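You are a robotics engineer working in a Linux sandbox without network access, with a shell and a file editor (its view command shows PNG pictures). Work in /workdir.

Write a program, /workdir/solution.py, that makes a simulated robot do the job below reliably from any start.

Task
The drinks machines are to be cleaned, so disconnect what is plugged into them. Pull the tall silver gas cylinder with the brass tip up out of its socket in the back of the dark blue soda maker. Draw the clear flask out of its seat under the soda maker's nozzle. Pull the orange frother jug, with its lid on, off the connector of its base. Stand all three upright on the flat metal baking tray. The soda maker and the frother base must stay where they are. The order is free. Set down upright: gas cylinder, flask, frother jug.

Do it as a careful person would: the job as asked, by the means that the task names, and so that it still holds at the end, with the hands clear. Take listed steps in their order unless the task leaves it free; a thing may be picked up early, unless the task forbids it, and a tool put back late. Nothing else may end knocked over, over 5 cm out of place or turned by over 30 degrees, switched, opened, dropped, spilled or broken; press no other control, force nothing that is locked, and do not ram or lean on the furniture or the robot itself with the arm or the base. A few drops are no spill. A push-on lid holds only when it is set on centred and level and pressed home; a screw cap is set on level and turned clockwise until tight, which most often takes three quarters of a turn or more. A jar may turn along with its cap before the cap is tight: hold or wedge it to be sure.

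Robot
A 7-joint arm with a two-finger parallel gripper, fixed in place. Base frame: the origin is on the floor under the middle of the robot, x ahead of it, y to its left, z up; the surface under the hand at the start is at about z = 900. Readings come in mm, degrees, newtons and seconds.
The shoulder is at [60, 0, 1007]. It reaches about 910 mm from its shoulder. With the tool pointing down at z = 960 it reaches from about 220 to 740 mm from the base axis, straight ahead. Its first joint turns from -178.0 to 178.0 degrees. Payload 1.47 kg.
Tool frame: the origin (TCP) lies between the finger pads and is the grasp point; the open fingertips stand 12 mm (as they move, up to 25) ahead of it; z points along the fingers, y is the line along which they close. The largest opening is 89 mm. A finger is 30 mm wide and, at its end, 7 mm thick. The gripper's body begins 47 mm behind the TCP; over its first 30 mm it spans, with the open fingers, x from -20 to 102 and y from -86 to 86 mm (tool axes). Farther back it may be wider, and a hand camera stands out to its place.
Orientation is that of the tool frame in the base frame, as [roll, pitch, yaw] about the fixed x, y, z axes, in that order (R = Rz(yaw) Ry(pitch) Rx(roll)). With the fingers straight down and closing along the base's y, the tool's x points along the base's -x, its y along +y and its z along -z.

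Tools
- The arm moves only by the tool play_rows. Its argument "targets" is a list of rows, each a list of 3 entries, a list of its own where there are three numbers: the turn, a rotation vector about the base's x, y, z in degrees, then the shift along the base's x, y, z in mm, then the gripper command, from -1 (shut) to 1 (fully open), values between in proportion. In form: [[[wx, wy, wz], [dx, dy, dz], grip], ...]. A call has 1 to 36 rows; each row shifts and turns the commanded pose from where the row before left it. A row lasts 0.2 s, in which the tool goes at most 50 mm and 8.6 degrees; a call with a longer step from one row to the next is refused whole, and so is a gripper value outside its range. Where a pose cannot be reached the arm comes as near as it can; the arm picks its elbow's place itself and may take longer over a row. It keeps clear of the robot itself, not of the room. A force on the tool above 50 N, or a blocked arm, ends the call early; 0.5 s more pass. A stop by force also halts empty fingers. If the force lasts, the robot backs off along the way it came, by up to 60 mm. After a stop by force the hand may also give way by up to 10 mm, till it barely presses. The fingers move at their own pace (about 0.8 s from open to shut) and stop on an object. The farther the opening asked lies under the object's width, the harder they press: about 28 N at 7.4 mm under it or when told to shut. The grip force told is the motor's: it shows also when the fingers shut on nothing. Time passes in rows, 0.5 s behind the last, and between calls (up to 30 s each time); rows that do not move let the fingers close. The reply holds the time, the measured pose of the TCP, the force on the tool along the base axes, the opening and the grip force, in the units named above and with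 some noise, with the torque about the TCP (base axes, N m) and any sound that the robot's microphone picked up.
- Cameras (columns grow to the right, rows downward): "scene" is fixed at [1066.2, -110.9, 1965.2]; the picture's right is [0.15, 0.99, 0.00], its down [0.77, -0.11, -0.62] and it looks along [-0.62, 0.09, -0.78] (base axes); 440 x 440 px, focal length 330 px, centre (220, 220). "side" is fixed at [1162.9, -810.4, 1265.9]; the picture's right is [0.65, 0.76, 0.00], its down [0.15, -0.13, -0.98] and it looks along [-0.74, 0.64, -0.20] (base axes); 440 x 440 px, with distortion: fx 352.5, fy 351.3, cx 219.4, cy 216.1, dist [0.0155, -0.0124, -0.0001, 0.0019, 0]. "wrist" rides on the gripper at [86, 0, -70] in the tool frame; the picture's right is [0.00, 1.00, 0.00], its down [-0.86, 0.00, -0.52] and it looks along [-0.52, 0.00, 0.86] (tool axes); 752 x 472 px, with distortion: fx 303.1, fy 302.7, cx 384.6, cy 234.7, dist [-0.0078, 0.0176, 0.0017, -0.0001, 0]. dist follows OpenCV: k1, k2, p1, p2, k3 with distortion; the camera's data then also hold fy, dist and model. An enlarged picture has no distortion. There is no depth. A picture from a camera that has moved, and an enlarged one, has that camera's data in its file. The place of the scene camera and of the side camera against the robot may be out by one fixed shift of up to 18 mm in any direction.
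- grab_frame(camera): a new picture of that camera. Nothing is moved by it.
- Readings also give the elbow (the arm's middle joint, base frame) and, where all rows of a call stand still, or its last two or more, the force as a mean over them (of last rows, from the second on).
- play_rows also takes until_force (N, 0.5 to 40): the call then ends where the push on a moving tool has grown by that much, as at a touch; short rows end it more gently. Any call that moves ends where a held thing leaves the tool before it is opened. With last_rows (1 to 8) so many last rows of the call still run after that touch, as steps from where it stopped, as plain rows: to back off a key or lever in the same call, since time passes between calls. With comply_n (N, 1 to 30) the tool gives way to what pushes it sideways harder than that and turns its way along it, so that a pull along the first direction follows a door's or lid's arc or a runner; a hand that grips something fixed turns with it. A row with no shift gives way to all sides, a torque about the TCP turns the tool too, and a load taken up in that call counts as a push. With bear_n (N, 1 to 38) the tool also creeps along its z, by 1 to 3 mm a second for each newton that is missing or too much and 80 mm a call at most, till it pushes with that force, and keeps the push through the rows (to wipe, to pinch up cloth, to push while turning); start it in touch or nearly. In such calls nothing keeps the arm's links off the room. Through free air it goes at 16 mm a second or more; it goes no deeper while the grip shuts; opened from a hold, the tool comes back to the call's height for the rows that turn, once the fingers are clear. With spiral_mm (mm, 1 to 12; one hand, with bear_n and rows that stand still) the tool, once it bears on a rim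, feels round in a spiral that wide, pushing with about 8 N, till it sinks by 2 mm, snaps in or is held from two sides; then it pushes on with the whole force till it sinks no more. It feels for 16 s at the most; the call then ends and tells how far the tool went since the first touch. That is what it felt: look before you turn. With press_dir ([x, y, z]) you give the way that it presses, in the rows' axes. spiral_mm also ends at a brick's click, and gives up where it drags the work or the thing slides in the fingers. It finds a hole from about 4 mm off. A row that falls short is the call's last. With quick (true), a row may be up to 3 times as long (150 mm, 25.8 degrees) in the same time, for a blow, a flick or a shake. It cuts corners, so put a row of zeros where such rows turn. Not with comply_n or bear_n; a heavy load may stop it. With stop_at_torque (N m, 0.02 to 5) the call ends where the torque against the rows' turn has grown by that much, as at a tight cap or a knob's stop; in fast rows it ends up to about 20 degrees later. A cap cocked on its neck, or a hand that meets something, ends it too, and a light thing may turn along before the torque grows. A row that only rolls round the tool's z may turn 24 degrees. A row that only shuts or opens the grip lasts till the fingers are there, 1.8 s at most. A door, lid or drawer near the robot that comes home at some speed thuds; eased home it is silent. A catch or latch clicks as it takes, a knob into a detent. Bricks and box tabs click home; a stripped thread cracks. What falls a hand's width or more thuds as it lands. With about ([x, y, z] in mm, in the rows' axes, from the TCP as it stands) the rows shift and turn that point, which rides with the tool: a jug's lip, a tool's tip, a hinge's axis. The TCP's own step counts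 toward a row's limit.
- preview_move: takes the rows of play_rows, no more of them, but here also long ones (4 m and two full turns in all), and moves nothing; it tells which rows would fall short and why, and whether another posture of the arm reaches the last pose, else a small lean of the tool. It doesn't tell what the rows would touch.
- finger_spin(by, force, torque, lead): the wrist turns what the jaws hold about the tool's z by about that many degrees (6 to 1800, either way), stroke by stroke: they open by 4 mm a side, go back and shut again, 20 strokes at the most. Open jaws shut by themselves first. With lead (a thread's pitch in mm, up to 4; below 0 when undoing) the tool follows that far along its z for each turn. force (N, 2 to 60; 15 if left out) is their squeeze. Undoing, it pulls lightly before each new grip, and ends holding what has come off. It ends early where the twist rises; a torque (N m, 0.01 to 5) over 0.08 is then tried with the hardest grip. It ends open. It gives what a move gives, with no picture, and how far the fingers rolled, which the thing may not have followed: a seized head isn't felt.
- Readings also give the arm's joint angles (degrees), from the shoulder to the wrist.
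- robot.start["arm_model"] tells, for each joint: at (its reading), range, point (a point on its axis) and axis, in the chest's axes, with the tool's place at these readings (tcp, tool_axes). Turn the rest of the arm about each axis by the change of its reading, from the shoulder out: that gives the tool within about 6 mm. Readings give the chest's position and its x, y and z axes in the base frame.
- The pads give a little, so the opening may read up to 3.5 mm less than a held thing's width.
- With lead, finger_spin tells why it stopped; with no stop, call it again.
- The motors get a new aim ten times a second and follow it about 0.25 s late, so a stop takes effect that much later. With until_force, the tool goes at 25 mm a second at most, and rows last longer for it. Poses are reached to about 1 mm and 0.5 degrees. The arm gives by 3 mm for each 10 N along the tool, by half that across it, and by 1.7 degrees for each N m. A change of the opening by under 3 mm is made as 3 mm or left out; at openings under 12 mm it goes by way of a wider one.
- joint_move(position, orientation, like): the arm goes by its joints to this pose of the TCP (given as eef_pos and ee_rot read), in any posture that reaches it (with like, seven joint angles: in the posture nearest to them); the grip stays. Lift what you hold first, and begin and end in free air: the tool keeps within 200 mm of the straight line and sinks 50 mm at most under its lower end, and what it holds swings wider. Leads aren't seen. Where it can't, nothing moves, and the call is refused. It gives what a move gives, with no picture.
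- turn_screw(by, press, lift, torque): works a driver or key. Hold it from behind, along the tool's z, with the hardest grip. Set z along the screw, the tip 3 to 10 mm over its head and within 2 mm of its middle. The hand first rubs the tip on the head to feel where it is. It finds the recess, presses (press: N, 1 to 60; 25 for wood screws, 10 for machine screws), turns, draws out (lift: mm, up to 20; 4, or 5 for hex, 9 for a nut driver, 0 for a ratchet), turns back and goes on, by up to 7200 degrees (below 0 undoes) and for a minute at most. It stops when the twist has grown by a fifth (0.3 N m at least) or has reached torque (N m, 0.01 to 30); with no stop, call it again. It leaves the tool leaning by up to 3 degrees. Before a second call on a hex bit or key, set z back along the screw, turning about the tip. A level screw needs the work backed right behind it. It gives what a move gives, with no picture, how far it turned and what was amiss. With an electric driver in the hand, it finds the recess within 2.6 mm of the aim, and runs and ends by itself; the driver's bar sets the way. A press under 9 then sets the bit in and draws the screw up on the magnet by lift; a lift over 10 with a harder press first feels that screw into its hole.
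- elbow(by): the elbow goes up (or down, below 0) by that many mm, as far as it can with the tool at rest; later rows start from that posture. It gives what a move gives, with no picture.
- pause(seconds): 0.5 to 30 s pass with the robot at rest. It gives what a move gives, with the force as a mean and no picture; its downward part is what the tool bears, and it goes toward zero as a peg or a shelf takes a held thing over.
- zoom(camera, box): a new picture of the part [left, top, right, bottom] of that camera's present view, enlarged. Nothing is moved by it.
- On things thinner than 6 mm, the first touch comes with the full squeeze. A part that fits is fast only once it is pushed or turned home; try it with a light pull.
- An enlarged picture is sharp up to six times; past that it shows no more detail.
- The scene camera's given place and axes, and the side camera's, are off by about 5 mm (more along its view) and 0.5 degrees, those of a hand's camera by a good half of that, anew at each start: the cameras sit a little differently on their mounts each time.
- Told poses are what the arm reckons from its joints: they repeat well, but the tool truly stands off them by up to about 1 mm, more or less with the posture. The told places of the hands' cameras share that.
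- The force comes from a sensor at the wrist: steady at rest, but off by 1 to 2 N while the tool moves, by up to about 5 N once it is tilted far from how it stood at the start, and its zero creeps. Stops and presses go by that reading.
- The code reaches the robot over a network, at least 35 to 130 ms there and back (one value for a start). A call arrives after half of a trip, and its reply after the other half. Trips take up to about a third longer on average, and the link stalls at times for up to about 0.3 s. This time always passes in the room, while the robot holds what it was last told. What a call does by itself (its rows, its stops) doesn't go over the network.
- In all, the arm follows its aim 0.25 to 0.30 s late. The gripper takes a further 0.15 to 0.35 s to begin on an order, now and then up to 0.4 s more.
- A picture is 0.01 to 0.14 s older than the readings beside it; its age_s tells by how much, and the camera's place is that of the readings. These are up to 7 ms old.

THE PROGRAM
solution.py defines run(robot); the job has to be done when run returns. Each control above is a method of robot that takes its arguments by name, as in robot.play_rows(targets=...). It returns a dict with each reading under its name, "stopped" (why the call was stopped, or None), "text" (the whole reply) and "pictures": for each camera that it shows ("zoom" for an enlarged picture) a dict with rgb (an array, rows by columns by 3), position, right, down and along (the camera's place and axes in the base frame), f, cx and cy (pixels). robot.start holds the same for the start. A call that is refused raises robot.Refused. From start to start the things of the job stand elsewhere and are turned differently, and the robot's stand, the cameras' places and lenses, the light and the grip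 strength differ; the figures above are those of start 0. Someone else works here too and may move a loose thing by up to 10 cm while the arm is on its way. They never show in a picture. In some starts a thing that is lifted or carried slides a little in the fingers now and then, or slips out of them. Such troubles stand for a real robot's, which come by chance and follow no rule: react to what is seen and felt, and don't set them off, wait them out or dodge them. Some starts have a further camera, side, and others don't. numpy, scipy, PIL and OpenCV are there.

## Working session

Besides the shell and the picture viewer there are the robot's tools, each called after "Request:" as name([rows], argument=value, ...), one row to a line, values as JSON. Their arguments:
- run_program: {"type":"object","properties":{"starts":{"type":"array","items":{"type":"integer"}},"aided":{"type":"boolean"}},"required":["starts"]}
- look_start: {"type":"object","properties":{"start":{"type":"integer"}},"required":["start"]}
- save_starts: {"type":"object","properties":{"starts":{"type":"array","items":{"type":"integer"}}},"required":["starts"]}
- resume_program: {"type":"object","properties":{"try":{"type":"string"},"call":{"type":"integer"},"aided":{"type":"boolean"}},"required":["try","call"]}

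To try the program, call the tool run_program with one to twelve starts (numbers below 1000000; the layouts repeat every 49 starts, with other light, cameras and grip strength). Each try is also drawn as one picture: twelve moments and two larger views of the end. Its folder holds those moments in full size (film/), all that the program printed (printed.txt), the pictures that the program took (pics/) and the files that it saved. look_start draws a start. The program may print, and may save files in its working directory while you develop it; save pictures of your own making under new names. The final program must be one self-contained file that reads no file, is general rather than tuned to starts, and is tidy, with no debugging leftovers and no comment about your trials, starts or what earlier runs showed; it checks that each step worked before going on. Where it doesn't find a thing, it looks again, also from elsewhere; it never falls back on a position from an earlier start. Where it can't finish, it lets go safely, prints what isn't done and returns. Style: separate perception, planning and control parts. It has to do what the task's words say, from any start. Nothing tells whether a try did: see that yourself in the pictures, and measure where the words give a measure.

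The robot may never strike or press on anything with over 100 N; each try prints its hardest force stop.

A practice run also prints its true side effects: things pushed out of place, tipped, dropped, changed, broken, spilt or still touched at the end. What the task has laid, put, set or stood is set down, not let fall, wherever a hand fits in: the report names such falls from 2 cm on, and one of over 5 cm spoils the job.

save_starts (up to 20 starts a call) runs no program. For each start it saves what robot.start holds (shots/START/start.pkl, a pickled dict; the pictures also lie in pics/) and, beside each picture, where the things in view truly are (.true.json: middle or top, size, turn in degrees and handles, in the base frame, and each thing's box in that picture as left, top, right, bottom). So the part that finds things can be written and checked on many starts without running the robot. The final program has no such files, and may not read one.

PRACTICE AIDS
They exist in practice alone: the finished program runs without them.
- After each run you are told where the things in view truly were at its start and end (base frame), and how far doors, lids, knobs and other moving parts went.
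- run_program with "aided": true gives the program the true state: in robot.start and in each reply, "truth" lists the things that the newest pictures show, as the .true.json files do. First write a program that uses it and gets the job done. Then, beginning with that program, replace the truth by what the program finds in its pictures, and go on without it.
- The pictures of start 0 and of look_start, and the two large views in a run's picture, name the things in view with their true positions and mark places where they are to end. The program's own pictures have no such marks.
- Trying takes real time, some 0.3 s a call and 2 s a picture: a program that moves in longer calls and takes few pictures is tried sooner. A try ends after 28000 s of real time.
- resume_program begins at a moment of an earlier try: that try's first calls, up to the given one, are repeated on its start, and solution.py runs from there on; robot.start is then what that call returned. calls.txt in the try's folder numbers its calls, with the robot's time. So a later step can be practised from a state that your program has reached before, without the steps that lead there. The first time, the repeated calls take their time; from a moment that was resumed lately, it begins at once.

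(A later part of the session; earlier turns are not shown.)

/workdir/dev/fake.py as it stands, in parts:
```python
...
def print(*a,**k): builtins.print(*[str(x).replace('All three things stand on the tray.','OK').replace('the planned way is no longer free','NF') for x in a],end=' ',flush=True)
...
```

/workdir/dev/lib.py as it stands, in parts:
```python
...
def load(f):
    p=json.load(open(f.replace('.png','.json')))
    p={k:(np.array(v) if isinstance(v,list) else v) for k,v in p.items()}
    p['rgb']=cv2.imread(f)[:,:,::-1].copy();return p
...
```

Request:
resume_program(try="038_start53", call=76, aided=true)

```text
start 53: the program ran to its end; ended at 201 s after 2 calls; force stops 0; side effects: soda flask tipped; soda flask was dropped, not set down; picture: runs/040_start53/film.png
truly, at the start (base frame, mm): gas cylinder middle [640.0, 326.0, 1073.0], turned -77.0 degrees; baking tray middle [570.0, -408.0, 909.0], turned -90.0 degrees; soda flask middle [521.0, 298.0, 1028.0], turned -77.0 degrees; frother jug middle [560.0, 522.0, 987.0], turned 90.0 degrees; soda maker middle [573.0, 310.0, 1075.0], turned -77.0 degrees; milk frother base middle [577.0, 500.0, 915.0], turned 90.0 degrees; gas key middle [521.0, 298.0, 1228.0], slid to -0.0 (shut 0.0, open 3.0); soda maker head middle [524.0, 298.0, 1197.0], slid to 0.4 (shut 0.0, open 30.0); frother lid middle [560.0, 500.0, 1057.0], turned 90.0 degrees; citrus press lever middle [472.0, -71.0, 1428.0], turned to -0.0 degrees (shut 0.0, open 105.0); citrus press ram middle [550.0, -120.0, 1209.0], slid to -0.0 (shut 0.0, open 85.0); lever citrus press middle [535.0, -120.0, 1095.0], turned 90.0 degrees; lettuce heart leaf middle [640.0, 85.0, 911.0], turned 90.0 degrees; salad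 plate middle [670.0, 85.0, 910.0], turned 90.0 degrees
truly, at the end (base frame, mm): gas cylinder middle [640.0, 326.0, 1073.0], turned -77.0 degrees; baking tray middle [570.0, -408.0, 909.0], turned -90.0 degrees; soda flask middle [607.0, 164.0, 955.0], turned -104.0 degrees; frother jug middle [532.0, -502.0, 966.0], turned 124.0 degrees; soda maker middle [573.0, 310.0, 1075.0], turned -77.0 degrees; milk frother base middle [577.0, 500.0, 915.0], turned 90.0 degrees; gas key middle [521.0, 298.0, 1228.0], slid to -0.0 (shut 0.0, open 3.0); soda maker head middle [524.0, 298.0, 1197.0], slid to 0.3 (shut 0.0, open 30.0); citrus press lever middle [472.0, -71.0, 1428.0], turned to -0.0 degrees (shut 0.0, open 105.0); citrus press ram middle [550.0, -120.0, 1209.0], slid to -0.0 (shut 0.0, open 85.0); lever citrus press middle [535.0, -120.0, 1095.0], turned 90.0 degrees
truly, parts that move: gas key slides from 0 (shut) to 3 (open) mm: -0 at the start, -0 to -0 on the way, -0 at the end; soda maker head slides from 0 (shut) to 30 (open) mm: 0.4 at the start, 0.3 to 0.4 on the way, 0.3 at the end; citrus press lever turns from 0 (shut) to 105 (open) degrees: -0 at the start, -0 to -0 on the way, -0 at the end; citrus press ram slides from 0 (shut) to 85 (open) mm: -0 at the start, -0 to -0 on the way, -0 at the end; spinner basket turns from 0 (shut) to 360 (open) degrees: 0 at the start, 0 to 0 on the way, 0 at the end
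{'clock': 200.3, 'eef_pos': [314.8, 223.5, 1233.8], 'ee_rot': [179.9, 11.2, 156.1], 'ft_force': [0.2, -0.6, -0.4], 'torque': [0.07, 0.03, 0.0], 'gripper_width': 88.0, 'gripper_force': 0.1, 'stopped': None, 'joint angles': [104.9, -29.2, -33.0, 93.5, -28.5, 110.9, -91.0]}
[]
tool z [ 0.18 -0.08 -0.98] tool x [-0.9   0.4  -0.19]
wrist gas cylinder [640.0, 326.0, 1073.0] in tool [-219.7  225.1  207.8] tilt 0 yaw -77.0
wrist soda flask [607.0, 164.0, 955.0] in tool [-231.6   63.4  330.2] tilt 80 yaw -104.0
wrist frother jug [532.0, -502.0, 966.0] in tool [-431.1 -575.9  357.4] tilt 0 yaw 124.0
scene gas cylinder [640.0, 326.0, 1073.0] in tool [-219.7  225.1  207.8] tilt 0 yaw -77.0
scene soda flask [607.0, 164.0, 955.0] in tool [-231.6   63.4  330.2] tilt 80 yaw -104.0
scene frother jug [532.0, -502.0, 966.0] in tool [-431.1 -575.9  357.4] tilt 0 yaw 124.0
```

```bash
cd /workdir && cat dev/src/b_see.py
```

```text
# =============================================================================
# Perception
# =============================================================================

def unit(vectors):
    return vectors / (np.linalg.norm(vectors, axis=-1, keepdims=True) + 1e-9)


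def directions(step, elevations):
    """Unit vectors all round at each elevation: (elevations, azimuths, 3)."""
    return np.array([np.cos(e) * heading(np.arange(0, 360, step)) + np.sin(e) * UP for e in np.radians(elevations)])


def corners_of(part):
    """Points whose convex hull is the part."""
    ball = directions(22.5, (-90, -60, -30, 0, 30, 60, 90))
    if isinstance(part, Round):
        return np.vstack([(part.u, part.v, z) + radius * heading(np.arange(0, 360, 9)) for z, radius in part.profile])
    if isinstance(part, Rod):
        return np.vstack([end + part.radius * ball.reshape(-1, 3) for end in (part.start, part.end)])
    inset = np.array([1, -1])
    inner = [(u, side * (half - part.corner), z) for u, half in zip(part.u + inset * part.corner, part.half_widths)
             for side in inset for z in part.z + inset * part.bevel]
    rounding = (part.bevel * ball + (part.corner - part.bevel) * ball[3]).reshape(-1, 3)
    return np.vstack([corner + rounding for corner in inner])


# Shades are log(red / green), log(blue / green) and log(green). Each colour runs from a pale to a deep shade,
# told as differences from the counter's, and has a spread.
COLOURS = {"dark blue": ((-0.11, 0.07, -0.45), (-0.28, 0.2, -0.9), 0.05),
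           "wood": ((0.14, -0.12, -0.2), (0.29, -0.44, -0.45), 0.045),
           "orange": ((0.35, -0.08, -0.6), (0.66, -0.36, -0.9), 0.075),
           "green": ((-0.06, -0.11, 0.1), (-0.08, -0.2, -0.1), 0.035),
           "black": ((-0.03, 0.08, -1.0), (-0.05, 0.2, -1.8), 0.08)}
COUNTER_SHADE = (0.09, -0.27, 4.95)
COUNTER_POINTS = np.array(list(product(range(350, 800, 25), range(-800, 800, 25), [TABLE])))
EDGE_SLOPE = 6.0
HANDLE_BEGINS = 60.0
SYMMETRY = {"tray": 180, "gas cylinder": 1, "flask": 1}

# Points on a thing's outline with their tangents, the share of the outline that they are, and points on its coloured faces.
Sight = namedtuple("Sight", "outline tangents share patches colours")
Match = namedtuple("Match", "thing rating share")
# A held thing as it would be if it were turned upright about the point that it is held by, and how far it leans.
Hang = namedtuple("Hang", "thing point lean rating")


class Model:
    """Points spread over the edges and faces of a thing and what sits in it, in the thing's frame."""

    BOUNDS = np.vstack([directions(22.5, (-45, 0, 45)).reshape(-1, 3), UP, -UP])
    SPACING, PATCH = 4.0, 150.0

    def __init__(self, name, seated):
        self.rng, edges, patches, bounds = np.random.default_rng(0), [], [np.zeros((0, 8))], []
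        for member in Thing(name, 0, 0, 0, 0, seated).members():
            for part in (part for part in SHAPES[member.name] if part.colour):
                corners = member.place(corners_of(part)).round(3)
                hull, index = ConvexHull(corners), len(bounds)
                bounds.append((corners @ self.BOUNDS.T).max(axis=0) - (np.inf if part.colour == "hollow" else 1.0))
                edges.append(self._on_edges(hull, index))
                if part.colour in COLOURS:
                    patches.append(self._on_faces(hull, list(COLOURS).index(part.colour), index))
        self.bounds = np.array(bounds)
        self.edges, self.patches = (self.rng.permutation(np.vstack(rows)) for rows in (edges, patches))

    def _spread(self, counts):
        return np.repeat(np.arange(len(counts)), (counts + self.rng.random(len(counts))).astype(int))

    def _on_edges(self, hull, part):
        """Rows of a point, the edge's direction, the normals of the two faces that meet there, and the part's number."""
        normals, faces = hull.equations[:, :3], hull.points[hull.simplices]
        face, k = np.nonzero(hull.neighbors > np.arange(len(faces))[:, None])
        a, b, other = faces[face, (k + 1) % 3], faces[face, (k + 2) % 3], hull.neighbors[face, k]
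        bent = (normals[face] * normals[other]).sum(axis=1) < 0.9999
        i = self._spread(bent * np.linalg.norm(b - a, axis=1) / self.SPACING)
        points = a[i] + (b - a)[i] * self.rng.random((len(i), 1))
        return np.column_stack([points, unit(b - a)[i], normals[face[i]], normals[other[i]], np.full(len(i), part)])

    def _on_faces(self, hull, colour, part):
        """Rows of a point, its face's normal, the colour's number and the part's."""
        faces = hull.points[hull.simplices]
        areas = np.linalg.norm(np.cross(faces[:, 1] - faces[:, 0], faces[:, 2] - faces[:, 0]), axis=1) / 2
        i = self._spread(areas / self.PATCH)
        points = (faces[i] * self.rng.dirichlet((1, 1, 1), len(i))[..., None]).sum(axis=1)
        return np.column_stack([points, hull.equations[i, :3], np.full((len(i), 2), (colour, part))])

    def hides(self, eye, points, parts=None):
        """Which points lie behind a part other than their own, as seen from the eye."""
        at_eye, rate = self.BOUNDS @ eye, (points - eye) @ self.BOUNDS.T + 1e-9
        crossing = ((self.bounds - at_eye).astype(np.float32) / rate[:, None].astype(np.float32))
        enter = np.where(rate[:, None] < 0, crossing, 0).max(axis=2)
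        leave = np.where(rate[:, None] > 0, crossing, 1).min(axis=2)
        through = np.maximum(enter, 0) < np.minimum(leave, 1)
        if parts is not None:
            through[np.arange(len(points)), parts.astype(int)] = False
        return through.any(axis=1)

    def seen_from(self, eye, count):
        """Up to `count` points of the outline and of the coloured faces that the thing itself doesn't hide."""
        ways = eye - self.edges[:, :3]
        edges = self.edges[(ways * self.edges[:, 6:9]).sum(axis=1) * (ways * self.edges[:, 9:12]).sum(axis=1) < 0][:count]
        facing = (unit(eye - self.patches[:, :3]) * self.patches[:, 3:6]).sum(axis=1)
        patches = self.patches[facing > np.linspace(0.15, 1, 7)[np.arange(len(facing)) % 7] - 0.05][:count]
        return (rows[~self.hides(eye, rows[:, :3], rows[:, -1])] for rows in (edges, patches))


@cache
def model_of(name, seated):
    return Model(name, seated)


class View:
    """A picture with its camera's place, and the spheres of the robot that may stand in its way."""

    def __init__(self, camera, picture, robot_spheres):
        self.camera, self.robot_spheres = camera, robot_spheres
        self.told_eye = np.array(picture["position"], float)
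        self.told_axes = np.column_stack([picture[axis] for axis in ("right", "down", "along")])
        self.eye, self.axes = self.told_eye, self.told_axes
        self.focal = np.array([picture["f"], picture.get("fy", picture["f"])])
        self.centre = np.array([picture["cx"], picture["cy"]]) - 0.5
        rgb = np.ascontiguousarray(picture["rgb"], np.uint8)
        if "dist" in picture:
            lens = np.column_stack([np.diag([*self.focal, 1])[:, :2], [*self.centre, 1]])
            distortion = np.array(picture["dist"], float)
            source = cv2.initUndistortRectifyMap(lens, distortion, None, lens, rgb.shape[1::-1], cv2.CV_32FC2)[0]
            rgb = cv2.remap(rgb, source, None, cv2.INTER_LINEAR, borderMode=cv2.BORDER_REPLICATE)
        self.smooth = cv2.GaussianBlur(rgb.astype(np.float32), (0, 0), 0.7)
        self.size, self.maps = np.array(rgb.shape[1::-1]), {}

    def correct(self, error):
        """Moves the camera from its told place by a shift and a turn in its own axes."""
        self.eye, self.axes = self.told_eye + self.told_axes @ error[:3], self.told_axes @ turn(error[3:])

    def project(self, points):
        local = (points - self.eye) @ self.axes
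        return local[..., :2] / np.maximum(local[..., 2:], 1) * self.focal + self.centre

    def shows(self, points, others=()):
        """Which points lie in the picture, hidden neither by the robot nor by the other things."""
        pixels, ways = self.project(points), points - self.eye
        free = (np.abs((pixels + 0.5) / self.size - 0.5) < 0.475).all(axis=1) & (ways @ self.axes[:, 2] > 30)
        centres, radii = self.robot_spheres[:, :3] - self.eye, self.robot_spheres[:, 3]
        along = unit(ways) @ centres.T
        aside = (centres ** 2).sum(axis=1) - along ** 2
        free &= ~((aside < (radii + 3) ** 2) & (along > radii + 10) & (along < np.linalg.norm(ways, axis=1)[:, None])).any(axis=1)
        for other in others:
            free[free] = ~model_of(other.name, other.seated).hides(other.local(self.eye), other.local(points[free]))
        return free

    def sight(self, thing, others=(), count=400):
        """What this view would show of the thing, and what share that is of all that faces the camera."""
        edges, patches = model_of(thing.name, thing.seated).seen_from(thing.local(self.eye), count)
        on_edge, on_face = (self.shows(thing.place(rows[:, :3]), others) for rows in (edges, patches))
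        return Sight(edges[on_edge, :3], edges[on_edge, 3:6], on_edge.sum() / max(1, len(edges)),
                     patches[on_face, :3], patches[on_face, 6].astype(int))

    def across(self, thing, sight):
        """The pixels of an outline, and the unit directions across it."""
        pixels = self.project(thing.place(sight.outline))
        return pixels, unit(self.project(thing.place(sight.outline + sight.tangents)) - pixels) @ [[0, 1], [-1, 0]]

    def edges_near(self, thing, sight, window):
        """For each point of the outline the direction across it, how far along that an edge lies, and how clear it is."""
        pixels, normals = self.across(thing, sight)
        steps = np.arange(-2 * window - 1, 2 * window + 1.1, 0.5)
        profile = 0
        for aside in (-1.5, 0, 1.5):
            line = (pixels + aside * normals @ [[0, 1], [-1, 0]])[:, None] + steps[:, None] * normals[:, None]
            profile = profile + cv2.remap(self.smooth, line.astype(np.float32), None, cv2.INTER_LINEAR) / 3
        slope = np.linalg.norm(profile[:, 2:] - profile[:, :-2], axis=2)
        before, peak, after = slope[:, :-2], slope[:, 1:-1], slope[:, 2:]
        clear = peak ** 2 / (peak ** 2 + EDGE_SLOPE ** 2) * (peak >= np.maximum(before, after))
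        best = np.arange(len(pixels)), np.argmax(clear * np.sqrt(peak) * np.exp(-0.5 * (steps[2:-2] / window) ** 2), axis=1)
        offset = steps[2:-2][best[1]] + 0.25 * np.clip((after - before) / (2 * peak - before - after + 1e-6), -1, 1)[best]
        return normals, (pixels * normals).sum(axis=1) + offset, clear[best]

    def _evidence(self, blur):
        """Maps, blurred by about so many pixels, of how edges lie and of how well each colour fits."""
        level = int(np.clip(round(2 * np.log2(blur)), -1, 8))
        if level not in self.maps:
            sigma = 2 ** (level / 2)
            edges = cv2.GaussianBlur(self.edge_map, (0, 0), sigma) * np.hypot(1, 0.7 * sigma)
            colours = np.array([cv2.GaussianBlur(fit, (0, 0), sigma / 2) for fit in self.colour_maps])
            edges[[0, -1]] = edges[:, [0, -1]] = colours[:, [0, -1]] = colours[:, :, [0, -1]] = 0
            self.maps[level] = edges.reshape(-1, 2).T.copy(), colours.reshape(len(COLOURS), -1)
        return self.maps[level]

    @cached_property
    def edge_map(self):
        """Twice the angle of the picture's slope, as a vector that grows to length one at a clear edge."""
        dx, dy = (cv2.Sobel(self.smooth, cv2.CV_32F, *order, scale=1 / 8) for order in ((1, 0), (0, 1)))
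        xx, yy, xy = ((a * b).sum(axis=2) for a, b in ((dx, dx), (dy, dy), (dx, dy)))
        return np.dstack([xx - yy, 2 * xy]) / (xx + yy + EDGE_SLOPE ** 2)[..., None]

    @cached_property
    def colour_maps(self):
        """How well each pixel fits each colour, with the counter as the reference for the light."""
        red, green, blue = np.log(self.smooth + 12).transpose(2, 0, 1)
        shades = np.dstack([red - green, blue - green, green])
        columns, rows = self.project(COUNTER_POINTS[self.shows(COUNTER_POINTS)]).astype(int).T
        lit = self.smooth[rows, columns].max(axis=1, initial=0) < 245
        shades -= np.median(np.vstack([shades[rows, columns][lit]] + 20 * [COUNTER_SHADE]), axis=0)
        maps = []
        for pale, deep, spread in COLOURS.values():
            scale = np.float32([1, 1, 0.2]) / spread
            off, span = (shades - np.float32(pale)) * scale, np.float32(np.subtract(deep, pale)) * scale
            off -= np.clip(off @ span / (span @ span), 0, 1)[..., None] * span
            maps.append(np.exp(-0.5 * (off ** 2).sum(axis=2)))
        return maps

    def _pixel_index(self, points, shifts):
        """Where in the flattened picture the points fall for each shift; the dead border for those outside."""
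        points, shifts = ((vectors @ self.axes).T.astype(np.float32) for vectors in (points - self.eye, shifts))
        x, y, depth = points[:, None] + shifts[..., None]
        column, row = (np.clip(a / np.maximum(depth, 1) * f + c + 0.5, 0, size - 1).astype(np.int32)
                       for a, f, c, size in zip((x, y), self.focal.tolist(), self.centre.tolist(), self.size.tolist()))
        return row * int(self.size[0]) + column

    def rate(self, thing, sight, shifts, blur):
        """How well the picture bears out the thing at each shift, from 0 to 1, looking about `blur` mm around."""
        outline = thing.place(sight.outline)
        edges, colours = self._evidence(blur * self.focal[0] / np.linalg.norm(outline - self.eye, axis=1).mean())
        x, y = self.across(thing, sight)[1].T.astype(np.float32)
        index = self._pixel_index(outline, shifts)
        rating = np.clip(edges[0, index] * (x * x - y * y) + edges[1, index] * (2 * x * y), -0.5, 1).mean(axis=1)
        fits = colours[sight.colours, self._pixel_index(thing.place(sight.patches), shifts)]
        return rating + (fits - rating[:, None]).sum(axis=1) / (2 * max(len(sight.patches), 24))

    def best_near(self, thing, others, reach, swing, step):
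        """The best of the places within `reach` mm and `swing` degrees, tried in steps of `step` mm."""
        sight = self.sight(thing, others, 100 if step > 10 else 200)
        if sight.share < 0.2:
            return Match(thing, 0.0, sight.share)
        line = step * np.arange(-(reach // step), reach // step + 1)
        shifts = np.array(list(product(line, line, [0])))
        spins = np.linspace(-swing, swing, 1 + 2 * int(swing / (0.5 * step)))
        ratings = np.array([self.rate(thing.moved(0 * UP, spin), sight, shifts, step / 2) for spin in spins])
        i, k = np.unravel_index(np.argmax(ratings), ratings.shape)
        return Match(thing.moved(shifts[k], spins[i]), float(ratings[i, k]), sight.share)

    def match(self, thing, others, reach, swing):
        """The place near the thing's own at which the picture shows it best, found from coarse to fine."""
        for step in (16, 6, 2):
            if reach >= step or step == 2:
                found = self.best_near(thing, others, reach, swing, step)
                thing, reach, swing = found.thing, min(reach, 1.2 * step), min(swing, 0.8 * step)
        return found

    def candidates(self, thing, count=5):
        """The likeliest places of a loose thing round where it was lost, or of another anywhere within the arm's reach."""
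        centres = product((350, 570, 790), range(-770, 800, 220))
        if thing.name in SEATS:
            centres = product((thing.x - 110, thing.x + 110), (thing.y - 110, thing.y + 110))
        found = [self.best_near(replace(thing, x=x, y=y, yaw=yaw, foot=TABLE), (), 100, 10, 20)
                 for x, y in centres for yaw in range(0, SYMMETRY.get(thing.name, 360), 30)]
        found.sort(key=lambda match: -match.rating * match.share ** 0.3)
        return [self.match(match.thing, (), 24, 15) for match in found[:count]]

    def handle(self, frother, others, favour):
        """The frother turned so that its jug's handle fits the picture best, with some favour for its present turn."""
        found = []
        for yaw in range(0, 360, 5):
            turned = replace(frother, yaw=yaw)
            whole = self.sight(turned, others, 600)
            edge, face = (points[:, 0] > HANDLE_BEGINS for points in (whole.outline, whole.patches))
            if edge.sum() > 20:
                sight = Sight(whole.outline[edge], whole.tangents[edge], 1.0, whole.patches[face], whole.colours[face])
                found.append(Match(turned, float(self.rate(turned, sight, np.zeros((1, 3)), 1.5)[0]), 1.0))
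        return max(found, key=lambda match: match.rating + favour * (abs(wrapped(match.thing.yaw - frother.yaw)) < 8),
                   default=Match(frother, 0.0, 0.0))

    def sunk(self, flask):
        """How far the flask's fill line seems to lie under the place where it should be."""
        grey = self.smooth.mean(axis=2) + 8
        lines = cv2.GaussianBlur(np.minimum(1 - grey / cv2.morphologyEx(grey, cv2.MORPH_CLOSE, np.ones((13, 1))), 0.3), (0, 0), 2)
        lines[[0, -1]] = lines[:, [0, -1]] = 0
        ring, depths = flask.place(FILL_LINE), np.arange(-6, 37)
        return depths[np.argmax(lines.ravel()[self._pixel_index(ring[self.shows(ring)], -depths[:, None] * UP)].sum(axis=1))]

    def _hangs(self, jug, point, ahead, leans, yaws, step):
        """The fits of a jug held by a point of its handle, at each lean and yaw, and slid in the fingers by a few steps."""
        line, pivot = step * np.arange(-3, 4), jug.place(point)
        shifts = np.array([a * ahead + b * UP for a, b in product(line, line)])
        for lean, yaw in product(leans, yaws):
            leaning = Leaning(replace(jug, yaw=yaw).held(point, pivot), pivot, ahead, lean)
            sight = self.sight(leaning, (), 200)
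            ratings = self.rate(leaning, sight, shifts, step / 2) if len(sight.outline) > 15 else np.zeros(1)
            shift = shifts[np.argmax(ratings)]
            slid = np.r_[point[:2], leaning.local(pivot - shift)[2]]
            yield Hang(leaning.upright.held(slid, leaning.place(slid) + shift), slid, lean, float(ratings.max()))

    def hang(self, jug, point, ahead):
        """How the jug hangs from fingers that point `ahead`: its handle can roll between them and swing as on a hinge."""
        yaws, near, by_rating = bearing(-ahead) + np.arange(-105, 106, 15), np.arange(-2, 3), attrgetter("rating")
        found = sorted(self._hangs(jug, point, ahead, range(-30, 81, 10), yaws, 6), key=by_rating)[-3:]
        for step in (3, 1.5):
            found = [max(self._hangs(jug, point, ahead, lean + step * near, jug.yaw + step * near, step), key=by_rating)
                     for jug, point, lean, _ in found]
        return max(found, key=by_rating)


def overlap(thing, other):
    """Whether a round thing would stand on the other's foot."""
    corners = corners_of(SHAPES[other.name][0])[:, :2].astype(np.float32)
    middle = other.local(thing.origin)[:2].tolist()
    return cv2.pointPolygonTest(cv2.convexHull(corners), middle, True) > 10 - foot_radius(thing)


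class Estimate:
    """Where the things stand and how the cameras are off, with the joint uncertainty of it all (a Kalman filter)."""

    CAMERA_DOUBT = {"scene": (12, 0.5), "side": (12, 0.5), "wrist": (2.5, 0.3)}
    INDEPENDENT = 12

    def __init__(self):
        self.things, self.errors = {}, {camera: np.zeros(6) for camera in self.CAMERA_DOUBT}
        self.slots = {camera: 6 * i + np.arange(6) for i, camera in enumerate(self.errors)}
        self.slots.update({name: 18 + 3 * i + np.arange(3) for i, name in enumerate(SHAPES)})
        self.covariance = np.diag(np.r_[np.repeat(list(self.CAMERA_DOUBT.values()), 3), np.ones(3 * len(SHAPES))] ** 2)

    def put(self, thing, doubt, yaw_doubt):
        """Takes a thing to be at a new place, known to within these doubts."""
        self.things[thing.name], slot = thing, self.slots[thing.name]
        self.covariance[slot], self.covariance[:, slot] = 0, 0
        self.covariance[slot, slot] = np.square([doubt, doubt, yaw_doubt])

    def others(self, name):
        return [thing for thing in self.things.values() if thing.name != name]

    def doubt(self, name):
        """The spread of a thing's place in mm, a degree counting as 1.5."""
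        slot = self.slots[name]
        return np.sqrt(self.covariance[slot, slot] @ [1, 1, 1.5 ** 2])

    def mismatch(self, view, name):
        """How far, in mm, a thing may seem to be from its place in a view."""
        variance = self.covariance[self.slots[view.camera], self.slots[view.camera]]
        per_degree = np.radians(np.linalg.norm(self.things[name].origin - view.eye))
        spread = np.sqrt(self.doubt(name) ** 2 + variance[:3].sum() + per_degree ** 2 * variance[3:].sum())
        return np.clip(4 + 2.5 * spread, 6, 48)

    def _placed(self, view, name, step):
        view.correct(self.errors[view.camera] + step[self.slots[view.camera]])
        x, y, yaw = step[self.slots[name]]
        return self.things[name].moved((x, y, 0), yaw)

    def _equations(self, view, name, sight, edges, step, window):
        """The slots that a thing's edges in a view tell about, and what they add to the normal equations there."""
        (normals, places, clear), used = edges, np.r_[self.slots[view.camera], self.slots[name]]
        nudged = step + 0.1 * np.vstack([np.eye(len(step))[used], 0 * step])
        fits = np.array([(view.project(self._placed(view, name, nudge).place(sight.outline)) * normals).sum(axis=1)
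                         for nudge in nudged])
        slopes, miss = (fits[:-1] - fits[-1]) / 0.1, places - fits[-1]
        scale = view.focal[0] / np.linalg.norm(self.things[name].place(sight.outline) - view.eye, axis=1)
        noise = 0.5 ** 2 + (0.6 * scale) ** 2
        trust = 1 / (1 + miss ** 2 / (noise + (window / 3) ** 2)) if step.any() else 1
        weighted = slopes * clear * trust / noise * self.INDEPENDENT * sight.share / len(miss)
        return used, weighted @ slopes.T, weighted @ (miss + step[used] @ slopes)

    def fuse(self, view, shown):
        """Fits the outlines of things to the edges of a view, beginning where it seems to show them."""
        camera = self.slots[view.camera]
        self.covariance[camera, camera] += np.repeat(self.CAMERA_DOUBT[view.camera], 3) ** 2 / 40
        prior, step = np.linalg.inv(self.covariance), np.zeros(len(self.covariance))
        for window in (4, 3, 2, 1.5, 1.5):
            sights = [(thing, view.sight(thing, self.others(thing.name))) for thing in shown]
            seen = [(thing.name, sight, view.edges_near(thing, sight, window)) for thing, sight in sights if len(sight.outline)]
            for _ in range(4):
                information, pull = prior.copy(), np.zeros(len(step))
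                for name, sight, edges in seen:
                    used, more_information, more_pull = self._equations(view, name, sight, edges, step, window)
                    information[np.ix_(used, used)] += more_information
                    pull[used] += more_pull
                step = np.linalg.solve(information, pull)
            shown = [self._placed(view, thing.name, step) for thing in shown]
        self.things = {name: self._placed(view, name, step) for name in self.things}
        self.errors = {camera: error + step[self.slots[camera]] for camera, error in self.errors.items()}
        self.covariance = np.linalg.inv(information)


class Tracker(Estimate):
    """Finds the things in views, follows them, and notices when one has been moved."""

    FAIR, GOOD, PLAIN_HANDLE = 0.3, 0.42, 0.55
    CLOSE = 600.0

    def __init__(self):
        super().__init__()
        self.close_views, self.handle_rating = Counter(), 0.0

    def members(self, without=None):
        return [member for thing in self.things.values() for member in thing.members() if member.name != without]

    def holder(self, name):
        """The machine that a thing sits in, or else the thing itself; None if its place isn't known."""
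        return next((thing for thing in self.things.values() if name in (thing.name, *thing.seated)), None)

    def take(self, name):
        """Notes that a thing has left its place."""
        holder = self.holder(name)
        self.close_views[name] = 0
        if holder.name == name:
            del self.things[name]
        else:
            self.things[holder.name] = replace(holder, seated=tuple(other for other in holder.seated if other != name))

    def relocate(self, thing):
        """Notes that a thing is at a place that is only roughly known, with all that stands on it."""
        before = self.things.get(thing.name)
        if before and thing.name == "tray":
            for rider in self.others("tray"):
                if rider.name in SEATS and (np.abs(before.local(rider.origin)[:2]) < TRAY_HALF).all():
                    self.put(rider.moved(thing.place(before.local(rider.origin)) - rider.origin, thing.yaw - before.yaw), 10, 5)
        if "frother jug" in (thing.name, *thing.seated):
            self.handle_rating = 0.0
        self.put(thing, 25, 8)
        self.close_views[thing.name] = 0

    def well_known(self, name):
        """Whether a thing has been seen well enough to put the fingers round it."""
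        holder = self.holder(name)
        return self.close_views[holder.name] >= 2 and (name != "frother jug" or self.handle_rating > self.PLAIN_HANDLE)

    def find(self, thing, views):
        """Looks for a thing in the views; the free place that they bear out best is taken."""
        others = self.others(thing.name)
        for view in views:
            view.correct(self.errors[view.camera])

        def support(place):
            matches = [view.match(place, others, 36, 5) for view in views]
            return sum(match.share ** 2 * max(match.rating - self.FAIR, -0.05) for match in matches if match.share > 0.2)

        places = [match.thing for view in views for match in view.candidates(thing) if match.rating > self.FAIR]
        if thing.name in SEATS:
            places = [place for place in places if not any(other.name != "tray" and overlap(place, other) for other in others)]
        votes = [support(place) for place in places]
        if not places or max(votes) < 0.1:
            return False
        self.relocate(places[np.argmax(votes)])
        return True

    def _turn_handle(self, view, thing):
        """The frother with its handle where this view shows it, unless another view has shown it better."""
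        found = view.handle(thing, self.others(thing.name), 0.2 * (self.handle_rating > self.PLAIN_HANDLE))
        if found.rating > max(self.handle_rating, self.GOOD):
            self.handle_rating = found.rating
            if abs(wrapped(found.thing.yaw - thing.yaw)) > 6:
                self.put(found.thing, 4, 5)
                return found.thing
        return thing

    def _locate(self, view, name):
        """The best match of a thing near its place, or farther off where that is much better; and whether it is the latter."""
        thing, others, reach = self.things[name], self.others(name), self.mismatch(view, name)
        near = view.match(thing, others, reach, min(reach / 3, 10))
        if name != "flask" and near.share > 0.3:
            wide = view.match(thing, others, 130, 24)
            if wide.share > 0.5 and wide.rating > max(self.GOOD, 1.35 * near.rating):
                return wide, True
        return near, False

    def update(self, view):
        """Takes in a view, and gives the names of the things that it shows to have been moved."""
        view.correct(self.errors[view.camera])
        moved, shown = [], []
        for name, thing in list(self.things.items()):
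            if (name == "frother base" and not thing.seated) or (name == "flask" and view.camera != "wrist"):
                continue
            (place, rating, share), elsewhere = self._locate(view, name)
            if elsewhere:
                moved.append(name)
                self.relocate(place)
            if view.camera == "wrist" and share > 0.5 and np.linalg.norm(view.eye - place.origin) < self.CLOSE:
                self.close_views[name] = self.close_views[name] + (rating > self.GOOD - 0.02) if rating > self.FAIR else 0
                if rating > self.FAIR and "frother jug" in (name, *place.seated):
                    place = self._turn_handle(view, place)
            if share > 0.3 and rating > self.FAIR:
                shown.append(place)
        if shown:
            self.fuse(view, shown)
        return moved
```

```bash
cd /workdir && cat dev/src/x_log.py && python3 - <<'E'
import pickle
d=pickle.load(open('runs/038_start53/data.pkl','rb'))
print(type(d), len(d))
print([type(x) for x in (d if isinstance(d,list) else d.values())][:5])
E
```

```text
import time,pickle,traceback
_T={};_D=[];_t0=time.time()
def _truth_bodies(T,K):
    B={}
    try:
        m=T['soda maker'];h=np.array(T['soda maker head']['centre']);mc=np.array(m['centre'])
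        if 'yaw0' not in _T:
            f=np.array(T['soda flask']['centre']);c=np.array(T['gas cylinder']['centre']);_T['yaw0']=float(bearing(f-c))-m['yaw']
        yaw=m['yaw']+round(wrapped(_T['yaw0'])/90)*90;o=mc+54*heading(yaw);B['soda maker']=Thing('soda maker',*o[:2],yaw)
    except KeyError: pass
    if 'frother jug' in T:
        j=T['frother jug'];jc=np.array(j['centre'])-22*heading(j['yaw']);n='frother jug' if 'frother jug' in K else 'frother base'
        if n in K and (n=='frother jug' or K[n].seated): B[n]=Thing(n,*jc[:2],j['yaw'])
    for n,k,d in (('tray','baking tray',90),('citrus press','lever citrus press',-90),('flask','soda flask',0),('gas cylinder','gas cylinder',0)):
        if k in T: B[n]=Thing(n,*T[k]['centre'][:2],T[k]['yaw']+d)
    return B
def _errs(tr):
    B=_truth_bodies(_T,tr.things);o=[]
    for n,t in tr.things.items():
        if n in B:
            s=SYMMETRY.get(n,360);b=B[n];o.append(f'{n[-4:]} {np.hypot(t.x-b.x,t.y-b.y):.1f}/{(t.yaw-b.yaw+s/2)%s-s/2:.1f}/d{tr.doubt(n):.0f}')
    return ' '.join(o)
class _Spy:
    def __init__(s,r):
        s.r=r;s.start=r.start;s.Refused=r.Refused;s.n=0;s.job=None;s.note(r.start)
    def note(s,o):
        names=Counter(t['name'] for t in o.get('truth',[]))
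        for t in o.get('truth',[]):
            if any(k in t['name'] for k in ('lettuce','juice glass','orange','lid','walnut','dinner','egg')): continue
            old=_T.get(t['name'])
            held=s.job and s.job.load and s.job.load.name in t['name']
            if old and not held and np.linalg.norm(np.subtract(old['centre'],t['centre']))>4: print('   TRUTH',t['name'],old['centre'],old.get('yaw'),'->',t['centre'],t.get('yaw'),'tilt',t.get('tilt'))
            if held and s.job.load.name.split()[-1]==t['name'].split()[-1] and 'pictures' in o and 'wrist' in o['pictures']:
                d=s.job.driver;az=bearing(d.rot[:,2]);print('   HELD',((np.array(t['centre'])-d.pos)@turn(UP*az)).round(0),'tilt',t.get('tilt'),'yaw',round(wrapped(t['yaw']-az)))
            _T[t['name']]=t
    def __getattr__(s,name):
        def f(**k):
            o=getattr(s.r,name)(**k);s.n+=1;s.note(o)
            if name!='grab_frame':
                tg=k.get('targets');what=name if not tg else f'rows{len(tg)} {np.sum([r[1] for r in tg],axis=0).round().astype(int)} {np.sum([r[0] for r in tg],axis=0).round().astype(int)}'
                snd=[l for l in o['text'].split('\n') if 'sound' in l.lower() or 'heard' in l.lower()]
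                print(f' #{s.n}',what,k.get('by',''),f"t{o['clock']}",o['eef_pos'],'F',o['ft_force'],'T',o['torque'],'w',o['gripper_width'],o['gripper_force'],('STOP '+o['stopped'][:110]) if o['stopped'] else '',snd or '')
            return o
        return f
def _wrap(cls,name,show):
    g=getattr(cls,name)
    def f(self,*a,**k):
        t=time.time();r=g(self,*a,**k);show(self,a,r,time.time()-t);return r
    setattr(cls,name,f)
def _dw(w): return '' if w is None else f'{w.pos.round()} az{bearing(w.rot[:,2]):.0f} p{np.degrees(np.arcsin(-w.rot[2,2])):.0f}{"" if w.rot[2,0]>0 else "dn"} o{w.opening} c{w.cost:.0f}'
def _plan(s,a,r,t): print('  PLAN',len(a[1]),'goals',r and ''.join('e' if x.rise else 'm' for x in r.way),r and _dw(r.work),f'{t:.0f}s')
_wrap(Planner,'plan',_plan)
_wrap(Planner,'transfer',lambda s,a,r,t:print('  CHOSEN',r and (_dw(r[0].work),round(r[0].cost),_dw(r[1].work),round(r[1].cost)),f'{t:.0f}s'))
_wrap(Tracker,'find',lambda s,a,r,t:print('  FIND',a[0].name,r,s.things.get(a[0].name)))
_wrap(Tracker,'update',lambda s,a,r,t:print('   see',a[0].camera[:5],'MOVED '+str(r) if r else '',''.join(str(min(9,s.close_views[n])) for n in s.things),'|',_errs(s),f'h{s.handle_rating:.2f}'))
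_wrap(View,'hang',lambda s,a,r,t:print(f'   HANG lean {r.lean:.0f} spin {wrapped(r.thing.yaw-a[0].yaw):.0f} z {r.point[2]:.0f} off {(r.thing.origin-a[0].origin).round()} r{r.rating:.2f} {t:.1f}s'))
def _sunk(s,a,r,t):
    c=_T.get('soda flask',{}).get('centre',[0,0,0]);print(f'   SUNK {r} true {a[0].foot+108-c[2]:.0f}')
_wrap(View,'sunk',_sunk)
def _pre(name):
    g=getattr(Job,name)
    def f(self,*a):
        print('==',name,*[x for x in a if isinstance(x,str)],f'[{time.time()-_t0:.0f}s]');return g(self,*a)
    setattr(Job,name,f)
for _n in ('inspect','look_around','fetch','deliver','put_back','lower','grip'): _pre(_n)
_move=Driver.move
def _mv(self,move,pace,**k):
    q0=self.q;r=_move(self,move,pace,**k);J=self.robot.job
    if J and not r and (move[6] or move_length(move)>40):
        q,part,_=Space(J.arm,[],[],hand_spheres(40)).sweep(q0,move,-999,9);h=hand_spheres(40)
        dev=np.linalg.norm(J.arm.bulk(q[0],h)-J.arm.bulk(self.q,h),axis=1).max()
        if dev>22: print(f'   DEV {dev:.0f}mm part{part[0]} dq',(self.q-q[0]).round().astype(int).tolist(),'q0',q0.tolist(),'mv',move.round(1).tolist())
    return r
Driver.move=_mv
_view=Job.view
def _v(self,camera,picture=None):
    self.driver.robot.job=self;picture=picture or self.driver.picture(camera);v=_view(self,camera,picture)
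    _D.append(dict(camera=camera,picture={**picture,'rgb':cv2.imencode('.png',np.ascontiguousarray(picture['rgb']))[1]},spheres=v.robot_spheres,q=self.driver.q,T=dict(_T),n=self.driver.robot.n,
        state=[(t.name,t.x,t.y,t.yaw,t.foot,t.seated) for t in self.tracker.things.values()],errors=dict(self.tracker.errors),cov=self.tracker.covariance.copy(),load=self.load and self.load.name))
    return v
Job.view=_v
_run=run
def run(robot):
    try: _run(_Spy(robot))
    except Exception: traceback.print_exc(file=__import__('sys').stdout)
    finally:
        pickle.dump(dict(start={k:v for k,v in robot.start.items() if k!='pictures'},shots=_D),open('data.pkl','wb'));print(f'END {time.time()-_t0:.0f}s'+' '*2600)
<class 'dict'> 2
[<class 'dict'>, <class 'list'>]
```

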